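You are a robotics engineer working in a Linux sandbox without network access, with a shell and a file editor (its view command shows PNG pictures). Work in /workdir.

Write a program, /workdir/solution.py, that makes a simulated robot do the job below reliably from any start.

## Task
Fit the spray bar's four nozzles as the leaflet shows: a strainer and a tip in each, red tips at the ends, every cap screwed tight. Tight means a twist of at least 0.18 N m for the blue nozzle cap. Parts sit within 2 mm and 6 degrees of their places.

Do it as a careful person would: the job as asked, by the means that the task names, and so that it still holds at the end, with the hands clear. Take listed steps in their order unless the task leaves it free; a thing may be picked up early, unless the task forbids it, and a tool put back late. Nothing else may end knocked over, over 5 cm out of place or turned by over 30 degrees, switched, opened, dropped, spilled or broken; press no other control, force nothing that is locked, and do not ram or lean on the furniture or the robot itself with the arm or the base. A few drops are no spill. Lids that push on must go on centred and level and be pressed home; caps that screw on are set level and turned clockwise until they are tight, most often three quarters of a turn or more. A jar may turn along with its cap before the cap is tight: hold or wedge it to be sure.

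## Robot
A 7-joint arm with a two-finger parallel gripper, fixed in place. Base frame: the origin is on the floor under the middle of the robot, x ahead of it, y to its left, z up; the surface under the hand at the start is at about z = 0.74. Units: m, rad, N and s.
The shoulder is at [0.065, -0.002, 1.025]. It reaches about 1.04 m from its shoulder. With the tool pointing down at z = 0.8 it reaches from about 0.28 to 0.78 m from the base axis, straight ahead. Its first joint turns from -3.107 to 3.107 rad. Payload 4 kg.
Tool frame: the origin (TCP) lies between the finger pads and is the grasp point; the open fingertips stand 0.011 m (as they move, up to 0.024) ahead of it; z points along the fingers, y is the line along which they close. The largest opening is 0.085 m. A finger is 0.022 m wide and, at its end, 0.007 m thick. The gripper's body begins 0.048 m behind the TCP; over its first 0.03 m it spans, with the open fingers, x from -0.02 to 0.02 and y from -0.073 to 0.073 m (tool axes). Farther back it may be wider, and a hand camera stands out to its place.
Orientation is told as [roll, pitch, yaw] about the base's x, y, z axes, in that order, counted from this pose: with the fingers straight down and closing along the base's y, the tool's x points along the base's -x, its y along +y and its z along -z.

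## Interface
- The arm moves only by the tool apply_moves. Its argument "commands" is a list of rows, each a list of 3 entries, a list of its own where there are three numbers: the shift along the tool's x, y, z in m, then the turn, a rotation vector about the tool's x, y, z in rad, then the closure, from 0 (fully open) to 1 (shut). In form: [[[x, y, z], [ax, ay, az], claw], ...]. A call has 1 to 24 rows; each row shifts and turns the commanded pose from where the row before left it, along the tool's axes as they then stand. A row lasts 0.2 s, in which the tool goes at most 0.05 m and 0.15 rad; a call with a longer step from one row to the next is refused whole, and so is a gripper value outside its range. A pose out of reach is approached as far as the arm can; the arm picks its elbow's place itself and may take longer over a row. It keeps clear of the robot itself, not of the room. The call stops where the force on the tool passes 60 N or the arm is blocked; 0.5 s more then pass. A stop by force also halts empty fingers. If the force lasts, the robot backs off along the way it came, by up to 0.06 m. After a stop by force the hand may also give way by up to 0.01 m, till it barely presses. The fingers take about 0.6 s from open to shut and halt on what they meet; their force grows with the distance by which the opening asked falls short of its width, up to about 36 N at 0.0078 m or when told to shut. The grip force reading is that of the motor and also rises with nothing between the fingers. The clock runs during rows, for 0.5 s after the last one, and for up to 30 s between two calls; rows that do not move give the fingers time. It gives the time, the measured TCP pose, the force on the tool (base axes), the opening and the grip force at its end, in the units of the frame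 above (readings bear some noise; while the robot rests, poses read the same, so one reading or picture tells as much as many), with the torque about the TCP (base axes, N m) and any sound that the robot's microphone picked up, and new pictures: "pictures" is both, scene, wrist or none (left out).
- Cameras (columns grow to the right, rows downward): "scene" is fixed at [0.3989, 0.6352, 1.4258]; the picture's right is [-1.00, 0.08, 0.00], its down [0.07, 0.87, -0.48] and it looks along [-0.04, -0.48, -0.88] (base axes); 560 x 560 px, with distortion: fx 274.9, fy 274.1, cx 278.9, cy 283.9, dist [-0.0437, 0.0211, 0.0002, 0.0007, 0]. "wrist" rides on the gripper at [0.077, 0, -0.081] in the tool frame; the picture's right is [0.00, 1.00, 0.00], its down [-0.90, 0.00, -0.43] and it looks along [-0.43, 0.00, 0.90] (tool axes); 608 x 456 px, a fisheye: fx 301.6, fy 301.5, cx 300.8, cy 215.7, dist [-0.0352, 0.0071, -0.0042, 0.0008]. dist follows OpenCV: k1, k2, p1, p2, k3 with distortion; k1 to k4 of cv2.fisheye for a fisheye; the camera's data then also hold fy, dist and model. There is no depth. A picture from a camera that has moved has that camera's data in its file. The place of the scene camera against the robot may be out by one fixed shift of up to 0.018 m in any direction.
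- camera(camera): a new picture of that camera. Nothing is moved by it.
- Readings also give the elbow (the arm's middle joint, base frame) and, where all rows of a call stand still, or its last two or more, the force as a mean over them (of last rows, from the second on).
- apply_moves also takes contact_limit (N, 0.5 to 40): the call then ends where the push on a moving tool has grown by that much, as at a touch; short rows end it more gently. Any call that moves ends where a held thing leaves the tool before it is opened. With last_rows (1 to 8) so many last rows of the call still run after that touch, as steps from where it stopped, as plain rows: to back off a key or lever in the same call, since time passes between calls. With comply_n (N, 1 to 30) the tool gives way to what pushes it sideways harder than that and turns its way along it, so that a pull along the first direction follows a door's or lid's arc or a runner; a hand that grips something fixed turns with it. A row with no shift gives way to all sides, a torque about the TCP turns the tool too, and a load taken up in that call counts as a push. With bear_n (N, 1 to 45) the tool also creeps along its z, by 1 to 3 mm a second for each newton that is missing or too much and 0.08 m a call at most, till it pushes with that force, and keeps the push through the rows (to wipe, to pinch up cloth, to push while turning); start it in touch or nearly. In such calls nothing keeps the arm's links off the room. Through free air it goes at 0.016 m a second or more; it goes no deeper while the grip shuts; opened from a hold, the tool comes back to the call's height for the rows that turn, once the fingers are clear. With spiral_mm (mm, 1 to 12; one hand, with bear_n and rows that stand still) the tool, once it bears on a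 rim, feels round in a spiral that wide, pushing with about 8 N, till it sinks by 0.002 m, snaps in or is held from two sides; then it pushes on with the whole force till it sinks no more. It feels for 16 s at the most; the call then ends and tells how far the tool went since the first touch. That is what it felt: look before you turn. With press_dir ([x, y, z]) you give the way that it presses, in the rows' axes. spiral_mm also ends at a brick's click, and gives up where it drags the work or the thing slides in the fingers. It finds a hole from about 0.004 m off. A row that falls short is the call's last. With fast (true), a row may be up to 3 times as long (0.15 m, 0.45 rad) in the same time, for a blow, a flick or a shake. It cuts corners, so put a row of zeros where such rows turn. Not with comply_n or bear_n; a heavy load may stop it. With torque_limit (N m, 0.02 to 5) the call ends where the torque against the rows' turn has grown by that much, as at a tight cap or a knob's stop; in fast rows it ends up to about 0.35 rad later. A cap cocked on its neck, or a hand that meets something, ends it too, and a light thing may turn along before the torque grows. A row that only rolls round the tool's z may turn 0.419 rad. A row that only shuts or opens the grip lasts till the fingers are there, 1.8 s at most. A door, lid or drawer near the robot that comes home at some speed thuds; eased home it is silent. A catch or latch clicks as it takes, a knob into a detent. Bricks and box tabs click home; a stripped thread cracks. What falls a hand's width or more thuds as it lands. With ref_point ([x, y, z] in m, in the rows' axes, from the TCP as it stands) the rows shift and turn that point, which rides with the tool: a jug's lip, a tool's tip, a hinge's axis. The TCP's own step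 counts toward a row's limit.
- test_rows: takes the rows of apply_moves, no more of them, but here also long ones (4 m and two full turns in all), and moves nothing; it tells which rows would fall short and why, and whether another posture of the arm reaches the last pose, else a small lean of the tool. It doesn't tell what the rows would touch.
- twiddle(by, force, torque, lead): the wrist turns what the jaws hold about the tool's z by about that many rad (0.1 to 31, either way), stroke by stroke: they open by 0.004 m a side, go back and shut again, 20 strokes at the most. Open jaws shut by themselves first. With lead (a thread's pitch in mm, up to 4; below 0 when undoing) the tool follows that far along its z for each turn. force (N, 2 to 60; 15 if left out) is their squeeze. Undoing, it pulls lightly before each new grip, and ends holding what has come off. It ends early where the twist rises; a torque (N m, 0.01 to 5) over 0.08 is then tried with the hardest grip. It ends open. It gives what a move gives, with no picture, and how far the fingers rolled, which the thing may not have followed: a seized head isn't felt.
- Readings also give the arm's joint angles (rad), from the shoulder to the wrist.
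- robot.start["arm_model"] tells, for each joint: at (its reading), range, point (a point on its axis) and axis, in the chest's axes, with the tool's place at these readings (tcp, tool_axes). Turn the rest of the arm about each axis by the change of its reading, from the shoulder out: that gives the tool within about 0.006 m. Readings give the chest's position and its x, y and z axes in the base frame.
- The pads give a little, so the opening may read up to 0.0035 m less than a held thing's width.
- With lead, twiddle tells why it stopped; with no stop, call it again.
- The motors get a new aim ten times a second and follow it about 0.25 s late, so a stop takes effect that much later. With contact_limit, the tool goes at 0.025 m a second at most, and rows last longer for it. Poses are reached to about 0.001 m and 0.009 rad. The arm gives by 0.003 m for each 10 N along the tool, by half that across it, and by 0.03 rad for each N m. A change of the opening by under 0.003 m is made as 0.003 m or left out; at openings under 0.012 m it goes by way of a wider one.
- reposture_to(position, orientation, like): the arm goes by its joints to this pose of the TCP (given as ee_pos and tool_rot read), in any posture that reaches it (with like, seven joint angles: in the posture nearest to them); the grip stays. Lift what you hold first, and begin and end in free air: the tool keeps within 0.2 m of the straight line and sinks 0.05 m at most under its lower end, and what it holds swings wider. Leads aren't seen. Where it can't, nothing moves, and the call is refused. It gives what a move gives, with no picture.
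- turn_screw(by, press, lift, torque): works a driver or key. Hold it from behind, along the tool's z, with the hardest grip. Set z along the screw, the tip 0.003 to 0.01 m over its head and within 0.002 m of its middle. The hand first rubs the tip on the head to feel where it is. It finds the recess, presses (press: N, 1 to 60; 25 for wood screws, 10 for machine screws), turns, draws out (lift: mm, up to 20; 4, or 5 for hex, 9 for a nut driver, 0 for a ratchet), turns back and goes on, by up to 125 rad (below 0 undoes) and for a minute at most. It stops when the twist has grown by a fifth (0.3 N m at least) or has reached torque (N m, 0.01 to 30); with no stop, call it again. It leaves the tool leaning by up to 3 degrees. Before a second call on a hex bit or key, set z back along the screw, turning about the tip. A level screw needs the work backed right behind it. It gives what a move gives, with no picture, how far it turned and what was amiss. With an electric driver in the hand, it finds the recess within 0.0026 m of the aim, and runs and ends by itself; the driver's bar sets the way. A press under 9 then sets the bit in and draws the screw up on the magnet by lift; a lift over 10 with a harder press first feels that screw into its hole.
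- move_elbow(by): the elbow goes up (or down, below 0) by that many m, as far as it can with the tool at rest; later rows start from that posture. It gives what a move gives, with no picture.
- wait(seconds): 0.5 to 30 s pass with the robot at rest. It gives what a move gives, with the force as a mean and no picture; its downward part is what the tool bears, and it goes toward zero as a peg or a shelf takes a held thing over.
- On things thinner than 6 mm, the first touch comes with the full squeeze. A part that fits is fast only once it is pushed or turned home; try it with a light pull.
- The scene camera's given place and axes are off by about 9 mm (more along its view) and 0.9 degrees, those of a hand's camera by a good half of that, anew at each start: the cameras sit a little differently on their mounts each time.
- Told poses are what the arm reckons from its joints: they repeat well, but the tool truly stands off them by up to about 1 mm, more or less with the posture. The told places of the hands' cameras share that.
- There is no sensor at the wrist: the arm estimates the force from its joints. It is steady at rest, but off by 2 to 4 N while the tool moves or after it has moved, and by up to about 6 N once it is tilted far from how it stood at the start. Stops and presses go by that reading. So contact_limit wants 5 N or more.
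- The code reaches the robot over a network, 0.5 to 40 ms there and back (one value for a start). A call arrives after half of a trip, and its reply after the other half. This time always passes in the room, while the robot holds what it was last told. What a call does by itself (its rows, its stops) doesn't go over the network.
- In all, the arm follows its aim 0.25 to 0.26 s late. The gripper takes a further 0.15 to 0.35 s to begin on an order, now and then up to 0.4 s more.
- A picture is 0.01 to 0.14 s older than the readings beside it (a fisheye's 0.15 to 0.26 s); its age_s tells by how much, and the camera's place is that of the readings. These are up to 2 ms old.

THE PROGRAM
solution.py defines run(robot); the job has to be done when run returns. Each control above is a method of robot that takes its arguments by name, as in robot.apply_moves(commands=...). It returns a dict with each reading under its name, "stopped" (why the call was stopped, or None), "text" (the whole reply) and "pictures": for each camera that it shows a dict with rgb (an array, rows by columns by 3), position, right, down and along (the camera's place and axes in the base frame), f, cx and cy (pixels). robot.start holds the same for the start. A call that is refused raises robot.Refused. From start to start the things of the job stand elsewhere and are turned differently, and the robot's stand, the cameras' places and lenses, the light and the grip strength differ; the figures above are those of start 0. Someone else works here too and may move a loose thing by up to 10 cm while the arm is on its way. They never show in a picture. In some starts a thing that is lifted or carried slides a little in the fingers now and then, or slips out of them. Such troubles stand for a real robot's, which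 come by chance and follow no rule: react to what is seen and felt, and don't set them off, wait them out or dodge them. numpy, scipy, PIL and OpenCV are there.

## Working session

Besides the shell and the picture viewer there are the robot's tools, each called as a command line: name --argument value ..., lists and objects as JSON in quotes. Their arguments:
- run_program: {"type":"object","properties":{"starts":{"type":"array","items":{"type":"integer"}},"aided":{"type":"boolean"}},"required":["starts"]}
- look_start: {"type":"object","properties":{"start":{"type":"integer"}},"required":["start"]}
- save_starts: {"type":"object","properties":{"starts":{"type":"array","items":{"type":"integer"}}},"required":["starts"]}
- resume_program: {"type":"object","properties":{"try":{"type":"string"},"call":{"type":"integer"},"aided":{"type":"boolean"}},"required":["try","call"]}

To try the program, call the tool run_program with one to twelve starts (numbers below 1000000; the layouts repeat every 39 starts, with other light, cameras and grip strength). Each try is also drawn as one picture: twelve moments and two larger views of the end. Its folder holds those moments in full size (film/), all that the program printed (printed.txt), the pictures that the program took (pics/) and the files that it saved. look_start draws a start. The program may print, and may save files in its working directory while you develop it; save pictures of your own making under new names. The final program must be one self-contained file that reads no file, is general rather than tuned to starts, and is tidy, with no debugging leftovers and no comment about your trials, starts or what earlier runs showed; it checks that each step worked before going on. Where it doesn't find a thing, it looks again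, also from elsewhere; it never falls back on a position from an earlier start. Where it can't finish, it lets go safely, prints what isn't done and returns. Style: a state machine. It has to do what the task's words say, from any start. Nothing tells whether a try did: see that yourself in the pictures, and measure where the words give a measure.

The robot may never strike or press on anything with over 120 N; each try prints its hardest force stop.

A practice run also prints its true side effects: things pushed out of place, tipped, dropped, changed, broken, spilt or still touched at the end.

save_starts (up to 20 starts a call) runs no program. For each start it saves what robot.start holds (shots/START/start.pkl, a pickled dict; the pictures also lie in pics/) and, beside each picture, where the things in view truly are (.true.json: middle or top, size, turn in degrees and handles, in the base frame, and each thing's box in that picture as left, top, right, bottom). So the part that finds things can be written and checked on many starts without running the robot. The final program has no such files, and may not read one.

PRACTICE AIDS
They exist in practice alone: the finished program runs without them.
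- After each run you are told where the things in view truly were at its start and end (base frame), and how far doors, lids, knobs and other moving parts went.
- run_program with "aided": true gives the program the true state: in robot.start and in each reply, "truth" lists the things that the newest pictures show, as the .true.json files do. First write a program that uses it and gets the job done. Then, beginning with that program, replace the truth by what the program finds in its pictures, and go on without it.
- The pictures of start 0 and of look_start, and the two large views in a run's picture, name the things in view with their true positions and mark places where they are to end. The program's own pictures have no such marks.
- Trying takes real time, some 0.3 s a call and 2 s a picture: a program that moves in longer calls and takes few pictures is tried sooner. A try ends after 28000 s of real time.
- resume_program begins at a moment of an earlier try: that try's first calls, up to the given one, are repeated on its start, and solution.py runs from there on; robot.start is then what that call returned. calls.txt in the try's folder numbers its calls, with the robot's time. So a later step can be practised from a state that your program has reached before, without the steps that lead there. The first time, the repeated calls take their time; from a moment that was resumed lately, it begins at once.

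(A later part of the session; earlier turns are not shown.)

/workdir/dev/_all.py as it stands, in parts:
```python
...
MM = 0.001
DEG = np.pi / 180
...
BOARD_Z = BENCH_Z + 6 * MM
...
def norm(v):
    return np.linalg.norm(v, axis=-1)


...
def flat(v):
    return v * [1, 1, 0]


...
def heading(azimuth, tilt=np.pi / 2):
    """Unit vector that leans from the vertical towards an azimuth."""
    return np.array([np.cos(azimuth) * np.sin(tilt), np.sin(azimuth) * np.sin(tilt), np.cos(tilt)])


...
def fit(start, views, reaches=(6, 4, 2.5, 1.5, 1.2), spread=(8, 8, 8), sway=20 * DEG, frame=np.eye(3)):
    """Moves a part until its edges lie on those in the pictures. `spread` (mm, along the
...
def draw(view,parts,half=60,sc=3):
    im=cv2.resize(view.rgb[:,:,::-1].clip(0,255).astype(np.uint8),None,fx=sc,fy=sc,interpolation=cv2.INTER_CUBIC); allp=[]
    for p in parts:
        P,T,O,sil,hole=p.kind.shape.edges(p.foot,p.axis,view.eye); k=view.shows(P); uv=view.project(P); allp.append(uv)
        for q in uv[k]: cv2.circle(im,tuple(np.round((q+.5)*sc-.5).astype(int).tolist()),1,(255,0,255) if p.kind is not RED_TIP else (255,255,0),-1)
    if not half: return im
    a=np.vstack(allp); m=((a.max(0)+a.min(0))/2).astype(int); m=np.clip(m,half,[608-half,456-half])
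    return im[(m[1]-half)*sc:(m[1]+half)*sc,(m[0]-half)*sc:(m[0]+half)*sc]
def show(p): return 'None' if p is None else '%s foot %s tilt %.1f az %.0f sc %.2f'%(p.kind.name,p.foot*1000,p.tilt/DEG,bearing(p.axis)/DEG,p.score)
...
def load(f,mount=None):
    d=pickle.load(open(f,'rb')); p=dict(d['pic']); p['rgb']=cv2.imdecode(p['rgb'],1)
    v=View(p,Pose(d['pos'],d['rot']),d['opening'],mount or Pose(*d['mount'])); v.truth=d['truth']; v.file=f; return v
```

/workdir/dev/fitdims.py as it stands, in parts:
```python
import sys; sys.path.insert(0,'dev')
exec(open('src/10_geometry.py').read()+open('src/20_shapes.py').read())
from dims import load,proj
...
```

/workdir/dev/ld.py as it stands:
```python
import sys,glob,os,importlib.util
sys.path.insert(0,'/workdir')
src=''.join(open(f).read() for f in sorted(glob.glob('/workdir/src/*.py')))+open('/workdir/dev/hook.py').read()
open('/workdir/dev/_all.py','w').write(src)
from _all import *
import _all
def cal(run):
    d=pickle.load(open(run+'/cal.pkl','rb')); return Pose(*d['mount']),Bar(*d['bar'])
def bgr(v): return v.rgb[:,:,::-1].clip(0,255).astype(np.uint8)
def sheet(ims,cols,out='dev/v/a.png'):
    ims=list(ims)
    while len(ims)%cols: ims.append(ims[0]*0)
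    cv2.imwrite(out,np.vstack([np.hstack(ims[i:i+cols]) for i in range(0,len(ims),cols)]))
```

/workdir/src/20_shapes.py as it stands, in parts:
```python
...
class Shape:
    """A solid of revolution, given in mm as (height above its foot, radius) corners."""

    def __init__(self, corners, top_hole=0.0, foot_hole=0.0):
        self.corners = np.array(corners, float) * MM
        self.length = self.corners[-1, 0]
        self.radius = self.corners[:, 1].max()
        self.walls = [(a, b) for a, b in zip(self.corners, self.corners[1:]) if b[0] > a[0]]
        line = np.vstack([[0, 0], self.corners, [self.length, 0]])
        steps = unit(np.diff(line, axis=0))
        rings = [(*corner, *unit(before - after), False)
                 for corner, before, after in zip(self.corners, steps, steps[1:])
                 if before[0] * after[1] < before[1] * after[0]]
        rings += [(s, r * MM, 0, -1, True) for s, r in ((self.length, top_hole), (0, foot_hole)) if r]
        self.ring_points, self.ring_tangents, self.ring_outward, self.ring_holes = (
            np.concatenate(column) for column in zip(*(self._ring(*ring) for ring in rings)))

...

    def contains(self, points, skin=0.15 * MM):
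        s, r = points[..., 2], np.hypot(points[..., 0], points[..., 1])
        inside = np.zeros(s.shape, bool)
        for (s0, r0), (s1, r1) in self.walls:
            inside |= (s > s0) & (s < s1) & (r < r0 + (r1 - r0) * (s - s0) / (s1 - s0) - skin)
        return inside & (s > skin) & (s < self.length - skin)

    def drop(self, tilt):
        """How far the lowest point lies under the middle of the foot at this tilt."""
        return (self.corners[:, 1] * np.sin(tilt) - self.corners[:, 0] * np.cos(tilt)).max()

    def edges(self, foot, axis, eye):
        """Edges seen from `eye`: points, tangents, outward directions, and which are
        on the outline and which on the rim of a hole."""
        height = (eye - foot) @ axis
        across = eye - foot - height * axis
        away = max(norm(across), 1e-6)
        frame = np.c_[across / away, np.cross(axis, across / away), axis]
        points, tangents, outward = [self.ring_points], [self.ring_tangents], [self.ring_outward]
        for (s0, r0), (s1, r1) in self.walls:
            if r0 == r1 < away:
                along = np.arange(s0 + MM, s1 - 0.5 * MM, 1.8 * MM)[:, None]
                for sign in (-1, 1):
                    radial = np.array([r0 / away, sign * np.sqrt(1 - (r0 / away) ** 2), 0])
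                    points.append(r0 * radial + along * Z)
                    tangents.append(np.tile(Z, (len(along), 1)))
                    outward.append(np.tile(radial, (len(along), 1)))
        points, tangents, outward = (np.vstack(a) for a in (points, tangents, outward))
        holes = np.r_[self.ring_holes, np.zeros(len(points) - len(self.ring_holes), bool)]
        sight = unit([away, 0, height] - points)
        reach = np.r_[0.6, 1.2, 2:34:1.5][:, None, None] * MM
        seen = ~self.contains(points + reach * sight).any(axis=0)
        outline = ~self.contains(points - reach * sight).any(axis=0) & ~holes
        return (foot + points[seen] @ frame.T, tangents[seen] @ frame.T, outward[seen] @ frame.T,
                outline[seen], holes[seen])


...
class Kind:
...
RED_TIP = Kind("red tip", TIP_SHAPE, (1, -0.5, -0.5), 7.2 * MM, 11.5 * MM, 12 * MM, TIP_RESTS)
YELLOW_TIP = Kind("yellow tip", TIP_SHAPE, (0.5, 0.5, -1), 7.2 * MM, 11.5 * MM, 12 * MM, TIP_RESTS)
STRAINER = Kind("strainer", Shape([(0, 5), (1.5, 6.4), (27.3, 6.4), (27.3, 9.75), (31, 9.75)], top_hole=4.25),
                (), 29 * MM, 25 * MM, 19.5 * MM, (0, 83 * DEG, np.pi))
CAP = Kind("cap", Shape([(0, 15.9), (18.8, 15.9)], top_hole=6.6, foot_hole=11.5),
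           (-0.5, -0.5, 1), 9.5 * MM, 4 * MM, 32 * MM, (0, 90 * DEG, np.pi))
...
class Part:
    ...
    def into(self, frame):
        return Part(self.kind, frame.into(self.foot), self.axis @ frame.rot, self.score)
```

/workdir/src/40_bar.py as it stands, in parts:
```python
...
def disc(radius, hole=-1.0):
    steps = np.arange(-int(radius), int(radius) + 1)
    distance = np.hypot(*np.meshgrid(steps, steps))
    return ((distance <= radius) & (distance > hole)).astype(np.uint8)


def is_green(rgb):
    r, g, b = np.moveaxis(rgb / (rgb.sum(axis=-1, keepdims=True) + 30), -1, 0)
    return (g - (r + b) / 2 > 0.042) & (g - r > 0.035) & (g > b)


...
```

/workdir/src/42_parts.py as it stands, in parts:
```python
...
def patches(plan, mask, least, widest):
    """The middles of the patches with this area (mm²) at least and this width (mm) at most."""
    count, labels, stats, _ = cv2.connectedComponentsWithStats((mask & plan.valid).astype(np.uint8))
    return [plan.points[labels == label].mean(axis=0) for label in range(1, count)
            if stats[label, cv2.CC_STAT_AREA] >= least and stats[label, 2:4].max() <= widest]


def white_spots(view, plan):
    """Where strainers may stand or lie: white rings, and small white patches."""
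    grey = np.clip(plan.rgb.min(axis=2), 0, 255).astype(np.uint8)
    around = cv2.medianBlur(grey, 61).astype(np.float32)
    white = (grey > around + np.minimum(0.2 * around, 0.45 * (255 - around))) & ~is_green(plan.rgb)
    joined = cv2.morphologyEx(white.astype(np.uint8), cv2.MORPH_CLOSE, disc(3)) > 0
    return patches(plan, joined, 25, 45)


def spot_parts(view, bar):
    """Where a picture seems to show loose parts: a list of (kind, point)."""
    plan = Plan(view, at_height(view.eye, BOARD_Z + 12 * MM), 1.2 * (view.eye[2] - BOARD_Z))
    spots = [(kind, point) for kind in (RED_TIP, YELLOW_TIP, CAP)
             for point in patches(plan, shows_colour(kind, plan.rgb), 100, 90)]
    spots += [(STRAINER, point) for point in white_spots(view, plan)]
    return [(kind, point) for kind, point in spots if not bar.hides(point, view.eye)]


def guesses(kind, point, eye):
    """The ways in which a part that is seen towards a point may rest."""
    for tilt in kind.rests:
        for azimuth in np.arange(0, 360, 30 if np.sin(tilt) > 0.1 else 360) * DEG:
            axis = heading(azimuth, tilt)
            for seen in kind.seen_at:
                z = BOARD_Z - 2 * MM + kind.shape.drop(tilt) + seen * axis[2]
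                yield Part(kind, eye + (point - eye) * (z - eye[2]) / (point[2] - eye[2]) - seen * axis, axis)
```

View /workdir/dev/v/a.png

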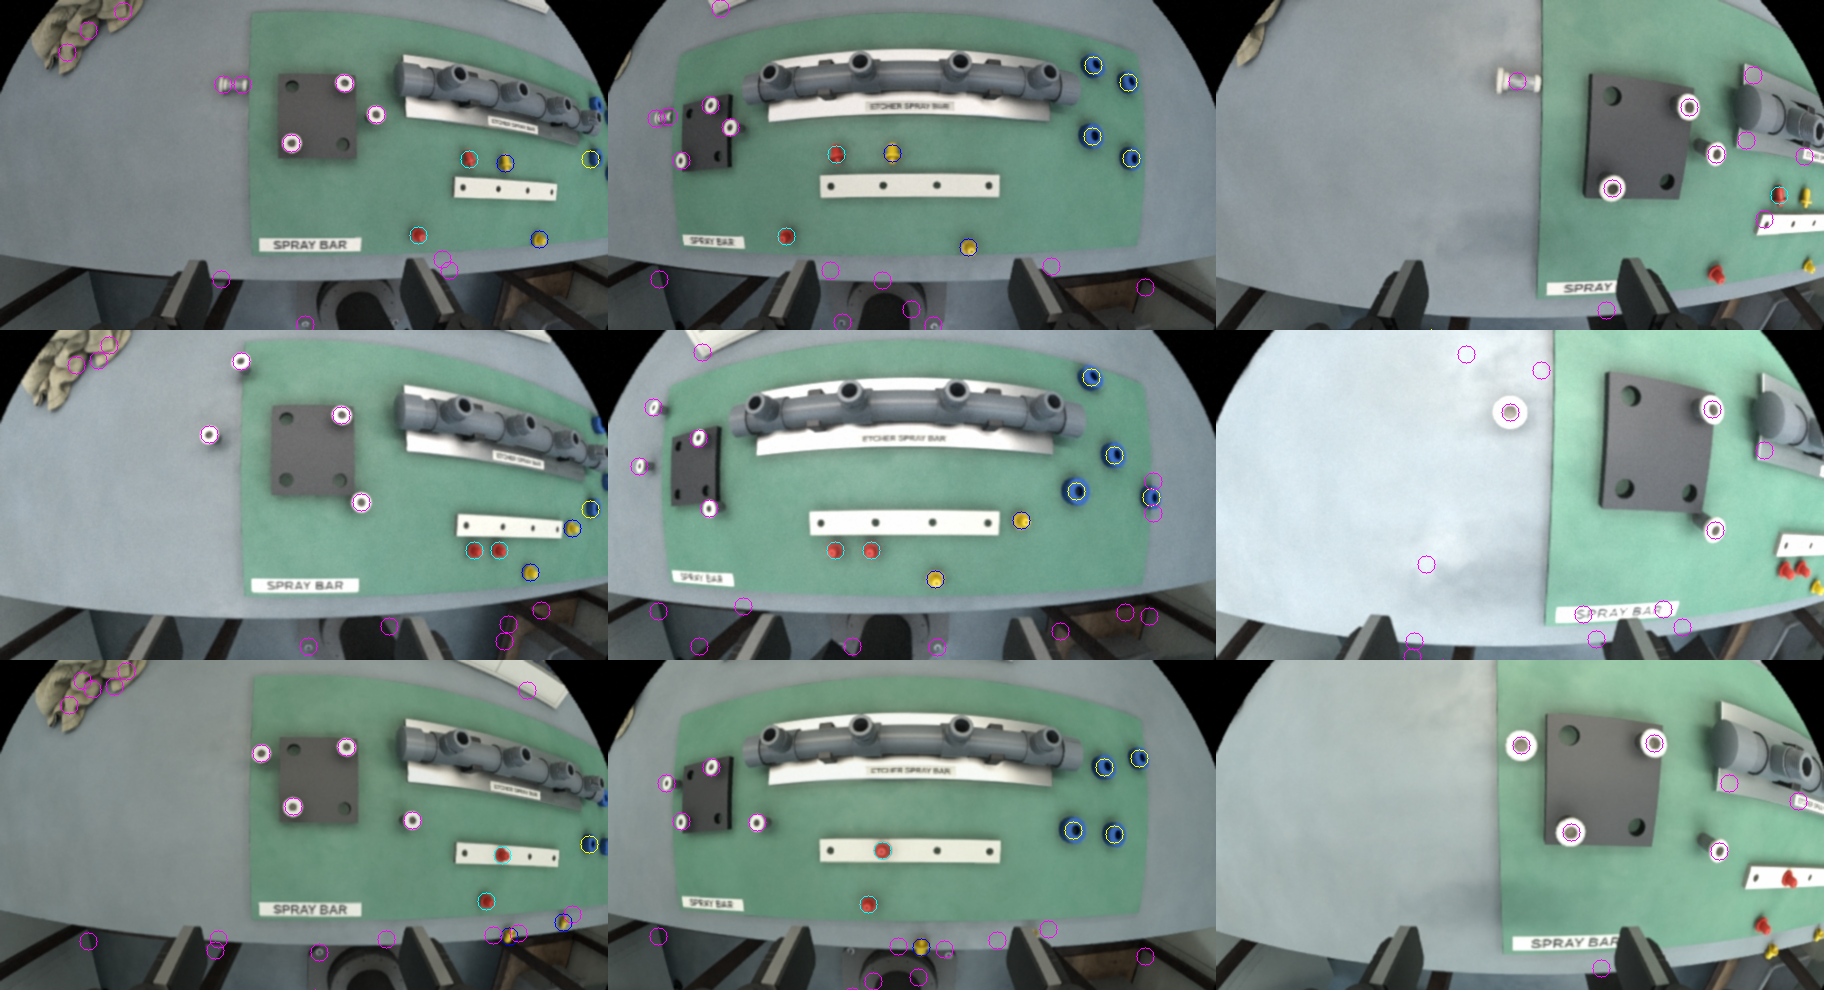

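```bash
cd /workdir; python - <<'E'
s=open('src/42_parts.py').read()
a=s.index('def white_spots'); b=s.index('def spot_parts')
s=s[:a]+'''def white_spots(plan):
    """Where strainers may stand or lie: small patches that are whiter than the board and their surround."""
    grey, green = plan.rgb.min(axis=2), is_green(plan.rgb)
    around = cv2.morphologyEx(grey, cv2.MORPH_OPEN, disc(12))
    board = np.median(plan.rgb[green, 1]) if green.any() else 0
    white = (grey > around + np.minimum(0.25 * around, 0.6 * (255 - around))) & (grey > min(1.15 * board, 235))
    return patches(plan, cv2.morphologyEx((white & ~green).astype(np.uint8), cv2.MORPH_CLOSE, disc(2)) > 0, 30, 45)


'''+s[b:]
s=s.replace('white_spots(view, plan)','white_spots(plan)')
a=s.index('def guesses')
s=s[:a]+'''def guesses(kind, point, eye):
    """The ways in which a part that is seen towards a point may rest."""
    length = kind.shape.length
    for tilt in kind.rests:
        for azimuth in np.arange(0, 360, 30 if np.sin(tilt) > 0.1 else 360) * DEG:
            axis = heading(azimuth, tilt)
            for seen in (length / 2,) if kind.tint else (length / 2, kind.waist):
                z = BOARD_Z - 2 * MM + kind.shape.drop(tilt) + seen * axis[2]
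                yield Part(kind, eye + (point - eye) * (z - eye[2]) / (point[2] - eye[2]) - seen * axis, axis)


def identify(kind, point, views):
    """The pose of a part that best explains what these pictures show near a point of the first."""
    rough = [fit(guess, views[:1], (4, 2.5, 1.5), (5, 5, 2), 10 * DEG) for guess in guesses(kind, point, views[0].eye)]
    rough.sort(key=lambda part: -part.score)
    return max((fit(part, views, spread=(5, 5, 5)) for part in rough[:5]), key=lambda part: part.score)
'''
open('src/42_parts.py','w').write(s)
E
cat > dev/t_ident.py <<'E'
import sys,time; sys.path.insert(0,'dev')
from ld import *
NAME={RED_TIP:'red spray',YELLOW_TIP:'yellow spray',CAP:'nozzle cap',STRAINER:'strainer'}
def truth_near(v,kind,p):
    T=[t for t in v.truth if NAME[kind] in t['name']]
    if not T: return None,9
    t=min(T,key=lambda t:norm(flat(p-t['centre']))); return t,norm(flat(p-t['centre']))
if __name__=='__main__':
  ims=[]
  for s in (5,29,13):
    mount,bar=cal(f'runs/010_start{s}')
    for f in sorted(glob.glob(f'runs/010_start{s}/v*survey.pkl'))[:1]:
        v=load(f); t0=time.time()
        for k,p in spot_parts(v,bar):
            if k is STRAINER:
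                q=identify(k,p,[v]); t,d=truth_near(v,k,q.middle); print(s,'survey',show(q),'d %.0f'%(d*1000),bar.frame.into(p)*1000)
        print(time.time()-t0)
    for i in range(12):
        A,B=[load(glob.glob(f'runs/010_start{s}/v*_{t}{i}.pkl')[0]) for t in 'AB']; t0=time.time()
        c=A.tool.pos+.077*A.tool.rot[:,0]; k,p=min(spot_parts(A,bar),key=lambda x:norm(flat(x[1]-c)))
        q=identify(k,p,[A,B]); t,d=truth_near(A,k,q.middle)
        print(s,i,show(q),'true tilt',t['tilt'],'err',(q.middle-t['centre'])*1000,'low %.1f'%(q.lowest*1000),'%.1fs'%(time.time()-t0))
        if t['tilt'] or i in(0,4,8): ims+=[draw(A,[q],40,4),draw(B,[q],40,4)]
  sheet(ims,6)
E
python dev/t_ident.py
```

```text
5 survey strainer foot [476.77 224.37 746.73] tilt 78.6 az 64 sc 0.44 d 318 [  89.03 -119.7   -68.54]
5 survey strainer foot [438.78 272.06 774.73] tilt 176.9 az -148 sc 0.37 d 267 [  26.43 -128.65  -68.54]
5 survey strainer foot [422.14 274.58 750.82] tilt 93.0 az 46 sc 0.49 d 252 [  26.05 -111.15  -68.54]
5 survey strainer foot [393.7  316.   774.73] tilt 176.9 az -123 sc 0.34 d 208 [ -33.65 -128.67  -68.54]
5 survey strainer foot [387.71 326.66 749.02] tilt 77.7 az 23 sc 0.37 d 196 [ -33.23 -111.22  -68.54]
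5 survey strainer foot [339.09 358.89 743.73] tilt 70.5 az 54 sc 0.45 d 141 [ -95.21 -119.85  -68.54]
5 survey strainer foot [320.92 506.22 743.49] tilt 11.2 az 160 sc 0.97 d 3 [-207.34  -40.42  -68.54]
5 survey strainer foot [230.   545.77 748.48] tilt 2.9 az 121 sc 0.96 d 1 [-300.56  -74.37  -68.54]
5 survey strainer foot [319.44 556.93 743.37] tilt 9.2 az -160 sc 0.96 d 2 [-242.5    -5.38  -68.54]
5 survey strainer foot [221.44 656.03 759.  ] tilt 99.7 az -46 sc 0.58 d 1 [-353.09   -6.53  -68.54]
5 survey strainer foot [241.47 634.35 747.33] tilt 75.8 az 132 sc 0.62 d 2 [-377.95   -3.98  -68.54]
2.3806021213531494
5 0 cap foot [740.85 201.03 745.43] tilt 1.5 az -12 sc 0.94 true tilt 0 err [-0.9   0.98 -0.17] low 745.0 0.3s
5 1 cap foot [661.57 122.49 745.59] tilt 2.0 az 49 sc 0.89 true tilt 0 err [-0.21  0.74 -0.02] low 745.0 0.3s
5 2 cap foot [700.81 254.71 745.22] tilt 1.6 az -64 sc 0.92 true tilt 0 err [-1.07  0.47 -0.38] low 744.8 0.3s
5 3 cap foot [623.8  191.67 745.44] tilt 2.0 az 31 sc 0.94 true tilt 0 err [-0.92  0.84 -0.17] low 744.9 0.3s
5 4 yellow tip foot [409.95 204.63 746.67] tilt 1.9 az 44 sc 0.96 true tilt 0 err [-0.77  0.89  1.17] low 746.6 0.3s
5 5 yellow tip foot [415.56 336.13 758.31] tilt 108.4 az 46 sc 0.79 true tilt 107 err [-0.82 -0.06  0.68] low 746.2 0.4s
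5 6 red tip foot [373.1  379.12 759.02] tilt 109.8 az 58 sc 0.81 true tilt 107 err [-0.22  0.33  1.12] low 746.5 0.4s
5 7 red tip foot [263.45 368.08 746.86] tilt 2.6 az 17 sc 0.96 true tilt 0 err [-0.06  0.24  1.35] low 746.7 0.4s
5 8 strainer foot [314.25 508.26 747.02] tilt 1.7 az 49 sc 0.89 true tilt 0 err [-0.44  0.62  1.51] low 746.9 0.4s
5 9 strainer foot [312.1  553.11 746.43] tilt 6.1 az 46 sc 0.90 true tilt 0 err [-1.75 -0.71  0.85] low 745.9 0.4s
5 10 strainer foot [229.44 547.73 746.32] tilt 0.9 az -61 sc 0.81 true tilt 0 err [-0.44  0.51  0.82] low 746.2 0.4s
5 11 strainer foot [248.81 638.01 747.94] tilt 85.8 az 146 sc 0.42 true tilt 84 err [3.06 0.76 1.08] low 740.2 0.4s
29 survey strainer foot [433.52 196.5  770.4 ] tilt 146.7 az -80 sc 0.51 d 327 [  82.83 -119.65  -68.62]
29 survey strainer foot [229.46 436.5  746.19] tilt 6.9 az 119 sc 0.96 d 2 [-221.55  -97.72  -68.62]
29 survey strainer foot [282.86 515.39 745.69] tilt 10.6 az -163 sc 0.94 d 3 [-242.3    -5.04  -68.62]
29 survey strainer foot [172.29 605.91 740.45] tilt 13.0 az -83 sc 0.94 d 4 [-382.6   -23.77  -68.62]
29 survey strainer foot [252.91 632.62 744.4 ] tilt 1.8 az -115 sc 0.87 d 2 [-351.08   61.78  -68.62]
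1.2732179164886475
29 0 cap foot [631.53  47.22 746.53] tilt 2.1 az 32 sc 0.84 true tilt 0 err [-0.18 -0.61  0.92] low 746.0 0.3s
29 1 cap foot [613.34 134.99 746.3 ] tilt 2.6 az 40 sc 0.84 true tilt 0 err [-0.33 -0.74  0.69] low 745.6 0.2s
29 2 cap foot [664.91 224.68 746.16] tilt 3.0 az -16 sc 0.91 true tilt 0 err [-0.61 -0.46  0.55] low 745.3 0.3s
29 3 cap foot [533.47 144.75 746.27] tilt 2.7 az 5 sc 0.85 true tilt 0 err [-0.09 -0.21  0.66] low 745.5 0.3s
29 4 yellow tip foot [458.94 169.56 747.46] tilt 2.0 az 62 sc 0.94 true tilt 0 err [ 0.12 -0.09  1.95] low 747.3 0.3s
29 5 yellow tip foot [346.73 193.05 747.29] tilt 1.1 az 170 sc 0.96 true tilt 0 err [0.52 0.08 1.79] low 747.2 0.3s
29 6 red tip foot [321.86 265.06 747.56] tilt 1.3 az 76 sc 0.94 true tilt 0 err [-0.08  0.32  2.06] low 747.5 0.3s
29 7 red tip foot [294.04 293.65 747.62] tilt 2.4 az 67 sc 0.93 true tilt 0 err [0.23 0.1  2.11] low 747.5 0.3s
29 8 strainer foot [226.73 438.94 746.88] tilt 2.1 az 26 sc 0.80 true tilt 0 err [ 0.25 -0.81  1.36] low 746.7 0.3s
29 9 strainer foot [275.29 510.51 747.34] tilt 6.6 az 53 sc 0.76 true tilt 0 err [-0.64 -2.07  1.74] low 746.8 0.3s
29 10 strainer foot [252.44 631.21 746.65] tilt 1.4 az -156 sc 0.76 true tilt 0 err [1.1  0.06 1.15] low 746.5 0.3s
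29 11 strainer foot [172.69 598.46 740.8 ] tilt 0.5 az -4 sc 0.66 true tilt 0 err [ 0.83 -0.55  1.3 ] low 740.8 0.3s
13 survey strainer foot [476.7  295.63 750.68] tilt 90.2 az 47 sc 0.53 d 274 [  89.06 -120.24  -69.46]
13 survey strainer foot [442.42 341.75 774.82] tilt 176.9 az -97 sc 0.36 d 220 [  26.79 -128.5   -69.46]
13 survey strainer foot [426.79 343.63 750.  ] tilt 91.1 az 45 sc 0.44 d 206 [  27.26 -111.29  -69.46]
13 survey strainer foot [406.69 370.64 736.89] tilt 55.2 az 115 sc 0.65 d 163 [ -16.42 -129.39  -69.46]
13 survey strainer foot [417.81 382.01 738.86] tilt 56.2 az 152 sc 0.63 d 161 [ -16.93 -110.9   -69.46]
13 survey strainer foot [405.53 383.47 750.87] tilt 86.7 az 142 sc 0.45 d 150 [ -42.19 -129.46  -69.46]
13 survey strainer foot [389.97 409.56 746.94] tilt 9.0 az -165 sc 0.50 d 133 [ -42.79 -110.6   -69.46]
13 survey strainer foot [360.19 447.24 746.26] tilt 84.8 az -136 sc 0.57 d 91 [ -95.06 -120.06  -69.46]
13 survey strainer foot [322.21 513.85 743.33] tilt 13.2 az 136 sc 0.95 d 6 [-165.31  -84.38  -69.46]
13 survey strainer foot [230.38 615.15 747.29] tilt 2.5 az -5 sc 0.97 d 1 [-300.23  -73.76  -69.46]
13 survey strainer foot [322.64 624.75 744.83] tilt 10.8 az -170 sc 0.97 d 4 [-241.73   -4.9   -69.46]
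13 survey strainer foot [248.16 685.06 744.15] tilt 10.0 az -93 sc 0.98 d 3 [-335.31  -13.16  -69.46]
2.461400270462036
13 0 cap foot [746.2  254.2  745.72] tilt 5.2 az -28 sc 0.93 true tilt 0 err [-1.05 -1.21  0.08] low 744.3 0.3s
13 1 cap foot [629.2  208.36 746.77] tilt 2.0 az 79 sc 0.87 true tilt 0 err [-0.74 -1.31  1.16] low 746.2 0.3s
13 2 cap foot [676.62 284.25 746.44] tilt 3.0 az 26 sc 0.92 true tilt 0 err [-0.93 -1.53  0.83] low 745.6 0.2s
13 3 cap foot [578.76 258.   746.49] tilt 2.3 az 92 sc 0.85 true tilt 0 err [-0.25 -1.62  0.89] low 745.8 0.3s
13 4 yellow tip foot [458.2  199.7  752.18] tilt 108.2 az -125 sc 0.88 true tilt 107 err [-1.09 -1.23  0.58] low 740.2 0.3s
13 5 yellow tip foot [353.21 289.01 752.93] tilt 107.4 az -136 sc 0.90 true tilt 107 err [-0.68 -0.62  1.5 ] low 741.1 0.3s
13 6 red tip foot [393.84 395.55 749.22] tilt 1.8 az -28 sc 0.90 true tilt 0 err [ 0.15 -0.62  1.72] low 749.1 0.3s
13 7 red tip foot [338.69 362.55 747.71] tilt 2.3 az 2 sc 0.93 true tilt 0 err [ 0.14 -1.43  2.2 ] low 747.6 0.3s
13 8 strainer foot [315.99 519.75 747.22] tilt 0.1 az 86 sc 0.87 true tilt 0 err [-0.   -1.21  1.72] low 747.2 0.4s
13 9 strainer foot [314.66 621.45 747.19] tilt 5.2 az 51 sc 0.88 true tilt 0 err [-0.45 -2.45  1.63] low 746.7 0.4s
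13 10 strainer foot [230.41 613.08 747.04] tilt 4.4 az 60 sc 0.79 true tilt 0 err [-0.   -1.9   1.49] low 746.7 0.4s
13 11 strainer foot [247.42 678.62 747.15] tilt 0.9 az 68 sc 0.84 true tilt 0 err [ 0.51 -1.16  1.65] low 747.1 0.3s
```

View /workdir/dev/v/a.png

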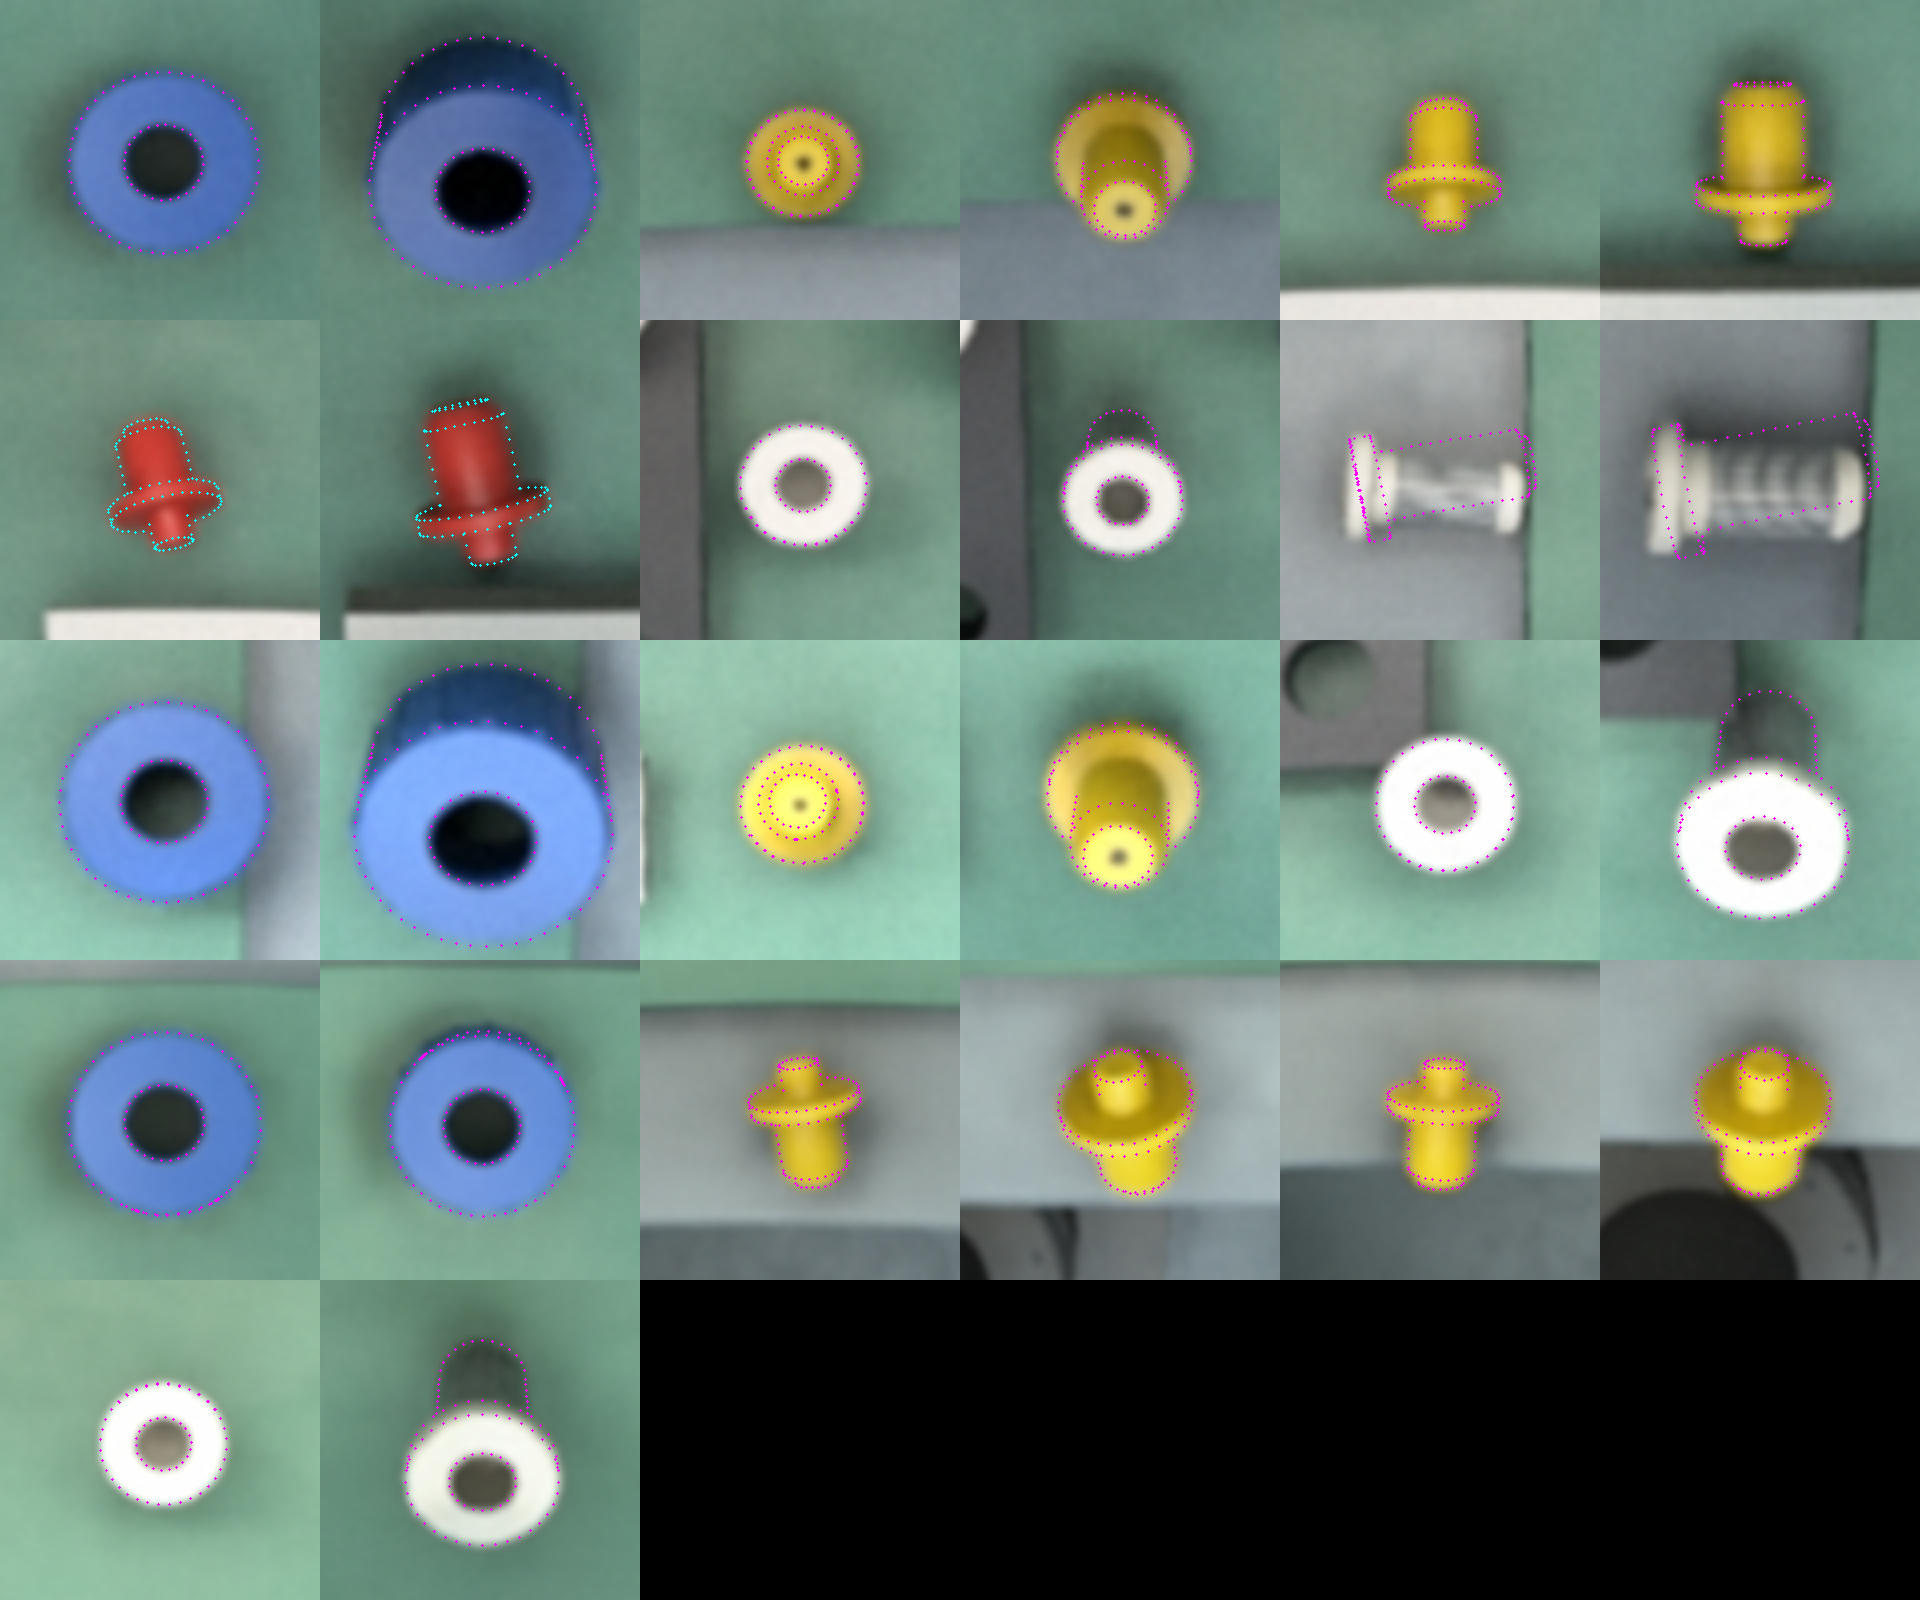

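```bash
cd /workdir; python - <<'E'
s=open('src/20_shapes.py').read()
s=s.replace('''    """A solid of revolution, given in mm as (height above its foot, radius) corners."""

    def __init__(self, corners, top_hole=0.0, foot_hole=0.0):''','''    """A solid of revolution, given in mm as (height above its foot, radius) corners.
    The wall that begins at the height `mesh` has no colour of its own."""

    def __init__(self, corners, top_hole=0.0, foot_hole=0.0, mesh=-1.0):''')
s=s.replace('''        line = np.vstack''','''        self.coloured = [(a, b) for a, b in self.walls if a[0] != mesh * MM]
        line = np.vstack''')
s=s.replace('''    def contains(self, points, skin=0.15 * MM):''','''    def contains(self, points, walls, skin=0.15 * MM):''')
s=s.replace('''        for (s0, r0), (s1, r1) in self.walls:
            inside''','''        for (s0, r0), (s1, r1) in walls:
            inside''')
s=s.replace('''        for (s0, r0), (s1, r1) in self.walls:
            if r0''','''        for (s0, r0), (s1, r1) in self.coloured:
            if r0''')
s=s.replace('self.contains(points + reach * sight)','self.contains(points + reach * sight, self.walls)').replace('self.contains(points - reach * sight)','self.contains(points - reach * sight, self.coloured)')
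a=s.index('STRAINER = '); b=s.index('CAP = ')
s=s[:a]+'''STRAINER_SHAPE = Shape([(0, 5), (1.3, 6.4), (4, 6.4), (4, 5.9), (23.3, 5.9), (23.3, 6.4), (27.3, 6.4),
                        (27.3, 9.75), (31, 9.75)], top_hole=4.25, mesh=4)
STRAINER = Kind("strainer", STRAINER_SHAPE, (0.6, 0.2, 0.2), 29 * MM, 25 * MM, 19.5 * MM, (0, 83 * DEG, np.pi))
'''+s[b:]
open('src/20_shapes.py','w').write(s)
s=open('src/42_parts.py').read()
s=s.replace('(length / 2,) if kind.tint else (length / 2, kind.waist)','(length / 2, kind.waist) if kind is STRAINER else (length / 2,)').replace('disc(12)','disc(10)')
open('src/42_parts.py','w').write(s)
E
python dev/t_ident.py | grep -i strainer
```

```text
5 survey strainer foot [493.41 239.88 746.11] tilt 70.1 az -167 sc 0.40 d 317 [  89.18 -119.69  -68.54]
5 survey strainer foot [424.27 286.61 774.7 ] tilt 175.0 az -46 sc 0.37 d 248 [  26.56 -128.7   -68.54]
5 survey strainer foot [433.08 295.81 774.34] tilt 168.9 az -113 sc 0.37 d 245 [  25.97 -111.1   -68.54]
5 survey strainer foot [383.82 326.53 774.74] tilt 177.8 az 138 sc 0.35 d 194 [ -33.63 -128.71  -68.54]
5 survey strainer foot [385.21 341.73 759.26] tilt 100.6 az -52 sc 0.36 d 195 [ -33.13 -111.2   -68.54]
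5 survey strainer foot [331.85 358.01 753.44] tilt 87.6 az 43 sc 0.37 d 142 [ -95.27 -119.82  -68.54]
5 survey strainer foot [319.34 506.23 742.54] tilt 7.9 az 152 sc 0.97 d 3 [-207.34  -40.42  -68.54]
5 survey strainer foot [230.63 543.94 747.29] tilt 6.9 az 113 sc 0.97 d 1 [-300.56  -74.37  -68.54]
5 survey strainer foot [319.54 556.15 742.83] tilt 8.6 az -170 sc 0.97 d 2 [-242.5    -5.38  -68.54]
5 survey strainer foot [221.43 655.94 758.65] tilt 101.4 az -47 sc 0.44 d 2 [-353.09   -6.53  -68.54]
5 survey strainer foot [241.46 634.99 745.29] tilt 76.0 az 132 sc 0.83 d 2 [-377.95   -3.98  -68.54]
5 8 strainer foot [314.44 511.05 747.44] tilt 4.0 az -78 sc 0.83 true tilt 0 err [-0.33  1.99  1.9 ] low 747.1 0.4s
5 9 strainer foot [317.95 558.67 747.5 ] tilt 9.2 az -138 sc 0.80 true tilt 0 err [1.09 2.02 1.8 ] low 746.7 0.4s
5 10 strainer foot [230.81 548.52 746.56] tilt 3.1 az -132 sc 0.81 true tilt 0 err [0.24 0.89 1.03] low 746.3 0.4s
5 11 strainer foot [246.19 636.19 748.51] tilt 88.2 az 140 sc 0.33 true tilt 84 err [1.31 0.14 0.99] low 739.6 0.4s
29 survey strainer foot [447.88 170.16 758.31] tilt 99.1 az 126 sc 0.47 d 333 [  88.46 -119.17  -68.62]
29 survey strainer foot [379.7  242.6  774.98] tilt 173.8 az -59 sc 0.36 d 251 [  26.75 -127.78  -68.62]
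29 survey strainer foot [387.98 251.97 774.24] tilt 167.8 az -107 sc 0.37 d 249 [  26.34 -110.82  -68.62]
29 survey strainer foot [340.22 283.44 774.67] tilt 177.5 az 158 sc 0.36 d 193 [ -32.73 -127.74  -68.62]
29 survey strainer foot [348.83 292.86 774.05] tilt 169.1 az -145 sc 0.36 d 191 [ -32.49 -110.85  -68.62]
29 survey strainer foot [316.35 340.05 750.01] tilt 80.3 az -136 sc 0.37 d 136 [ -94.34 -119.33  -68.62]
29 survey strainer foot [228.15 437.95 745.57] tilt 3.0 az 102 sc 0.96 d 2 [-221.55  -97.72  -68.62]
29 survey strainer foot [281.52 515.61 744.82] tilt 7.8 az -154 sc 0.94 d 3 [-242.3    -5.04  -68.62]
29 survey strainer foot [172.66 606.51 740.65] tilt 14.1 az -87 sc 0.93 d 4 [-382.52  -23.85  -68.62]
29 survey strainer foot [266.8 653.  731.5] tilt 33.4 az -130 sc 0.90 d 19 [-351.07   61.74  -68.62]
29 8 strainer foot [231.13 437.92 747.61] tilt 7.0 az 155 sc 0.73 true tilt 0 err [ 2.41 -1.26  2.  ] low 747.0 0.4s
29 9 strainer foot [279.1  509.98 747.83] tilt 7.2 az 117 sc 0.73 true tilt 0 err [ 1.22 -2.29  2.21] low 747.2 0.4s
29 10 strainer foot [250.83 631.55 746.99] tilt 2.0 az -33 sc 0.82 true tilt 0 err [0.29 0.26 1.48] low 746.8 0.4s
29 11 strainer foot [174.98 595.6  741.33] tilt 6.7 az 124 sc 0.60 true tilt 0 err [ 1.97 -1.89  1.72] low 740.7 0.4s
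13 survey strainer foot [497.9  309.47 745.9 ] tilt 70.6 az -168 sc 0.41 d 272 [  89.26 -120.29  -69.46]
13 survey strainer foot [429.37 355.74 774.95] tilt 176.5 az -53 sc 0.36 d 201 [  27.   -128.53  -69.46]
13 survey strainer foot [437.45 364.79 774.45] tilt 169.7 az -112 sc 0.38 d 199 [  27.12 -111.24  -69.46]
13 survey strainer foot [421.06 394.69 751.49] tilt 84.0 az -135 sc 0.46 d 166 [ -16.42 -129.39  -69.46]
13 survey strainer foot [394.51 369.78 755.21] tilt 92.3 az 47 sc 0.44 d 166 [ -17.45 -110.75  -69.46]
13 survey strainer foot [397.34 417.07 748.62] tilt 82.6 az -134 sc 0.47 d 135 [ -42.07 -129.43  -69.46]
13 survey strainer foot [371.88 391.63 753.09] tilt 92.0 az 45 sc 0.48 d 136 [ -42.67 -110.63  -69.46]
13 survey strainer foot [335.51 426.55 753.33] tilt 89.7 az 44 sc 0.36 d 89 [ -95.11 -120.1   -69.46]
13 survey strainer foot [321.47 512.4  742.56] tilt 13.7 az 122 sc 0.96 d 7 [-165.31  -84.38  -69.46]
13 survey strainer foot [229.46 612.79 746.06] tilt 6.4 az 47 sc 0.97 d 2 [-300.23  -73.76  -69.46]
13 survey strainer foot [321.64 624.74 744.11] tilt 8.5 az -168 sc 0.96 d 3 [-241.73   -4.9   -69.46]
13 survey strainer foot [246.39 684.9  742.98] tilt 9.5 az -70 sc 0.98 d 2 [-335.31  -13.16  -69.46]
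13 8 strainer foot [317.27 521.4  747.55] tilt 3.9 az -129 sc 0.79 true tilt 0 err [ 0.61 -0.42  2.01] low 747.2 0.4s
13 9 strainer foot [319.99 627.18 748.48] tilt 9.6 az -135 sc 0.81 true tilt 0 err [2.15 0.36 2.76] low 747.6 0.4s
13 10 strainer foot [233.15 615.98 747.39] tilt 3.3 az -152 sc 0.80 true tilt 0 err [ 1.36 -0.44  1.86] low 747.1 0.4s
13 11 strainer foot [250.2  679.69 747.74] tilt 5.1 az -167 sc 0.80 true tilt 0 err [ 1.86 -0.61  2.18] low 747.3 0.4s
```

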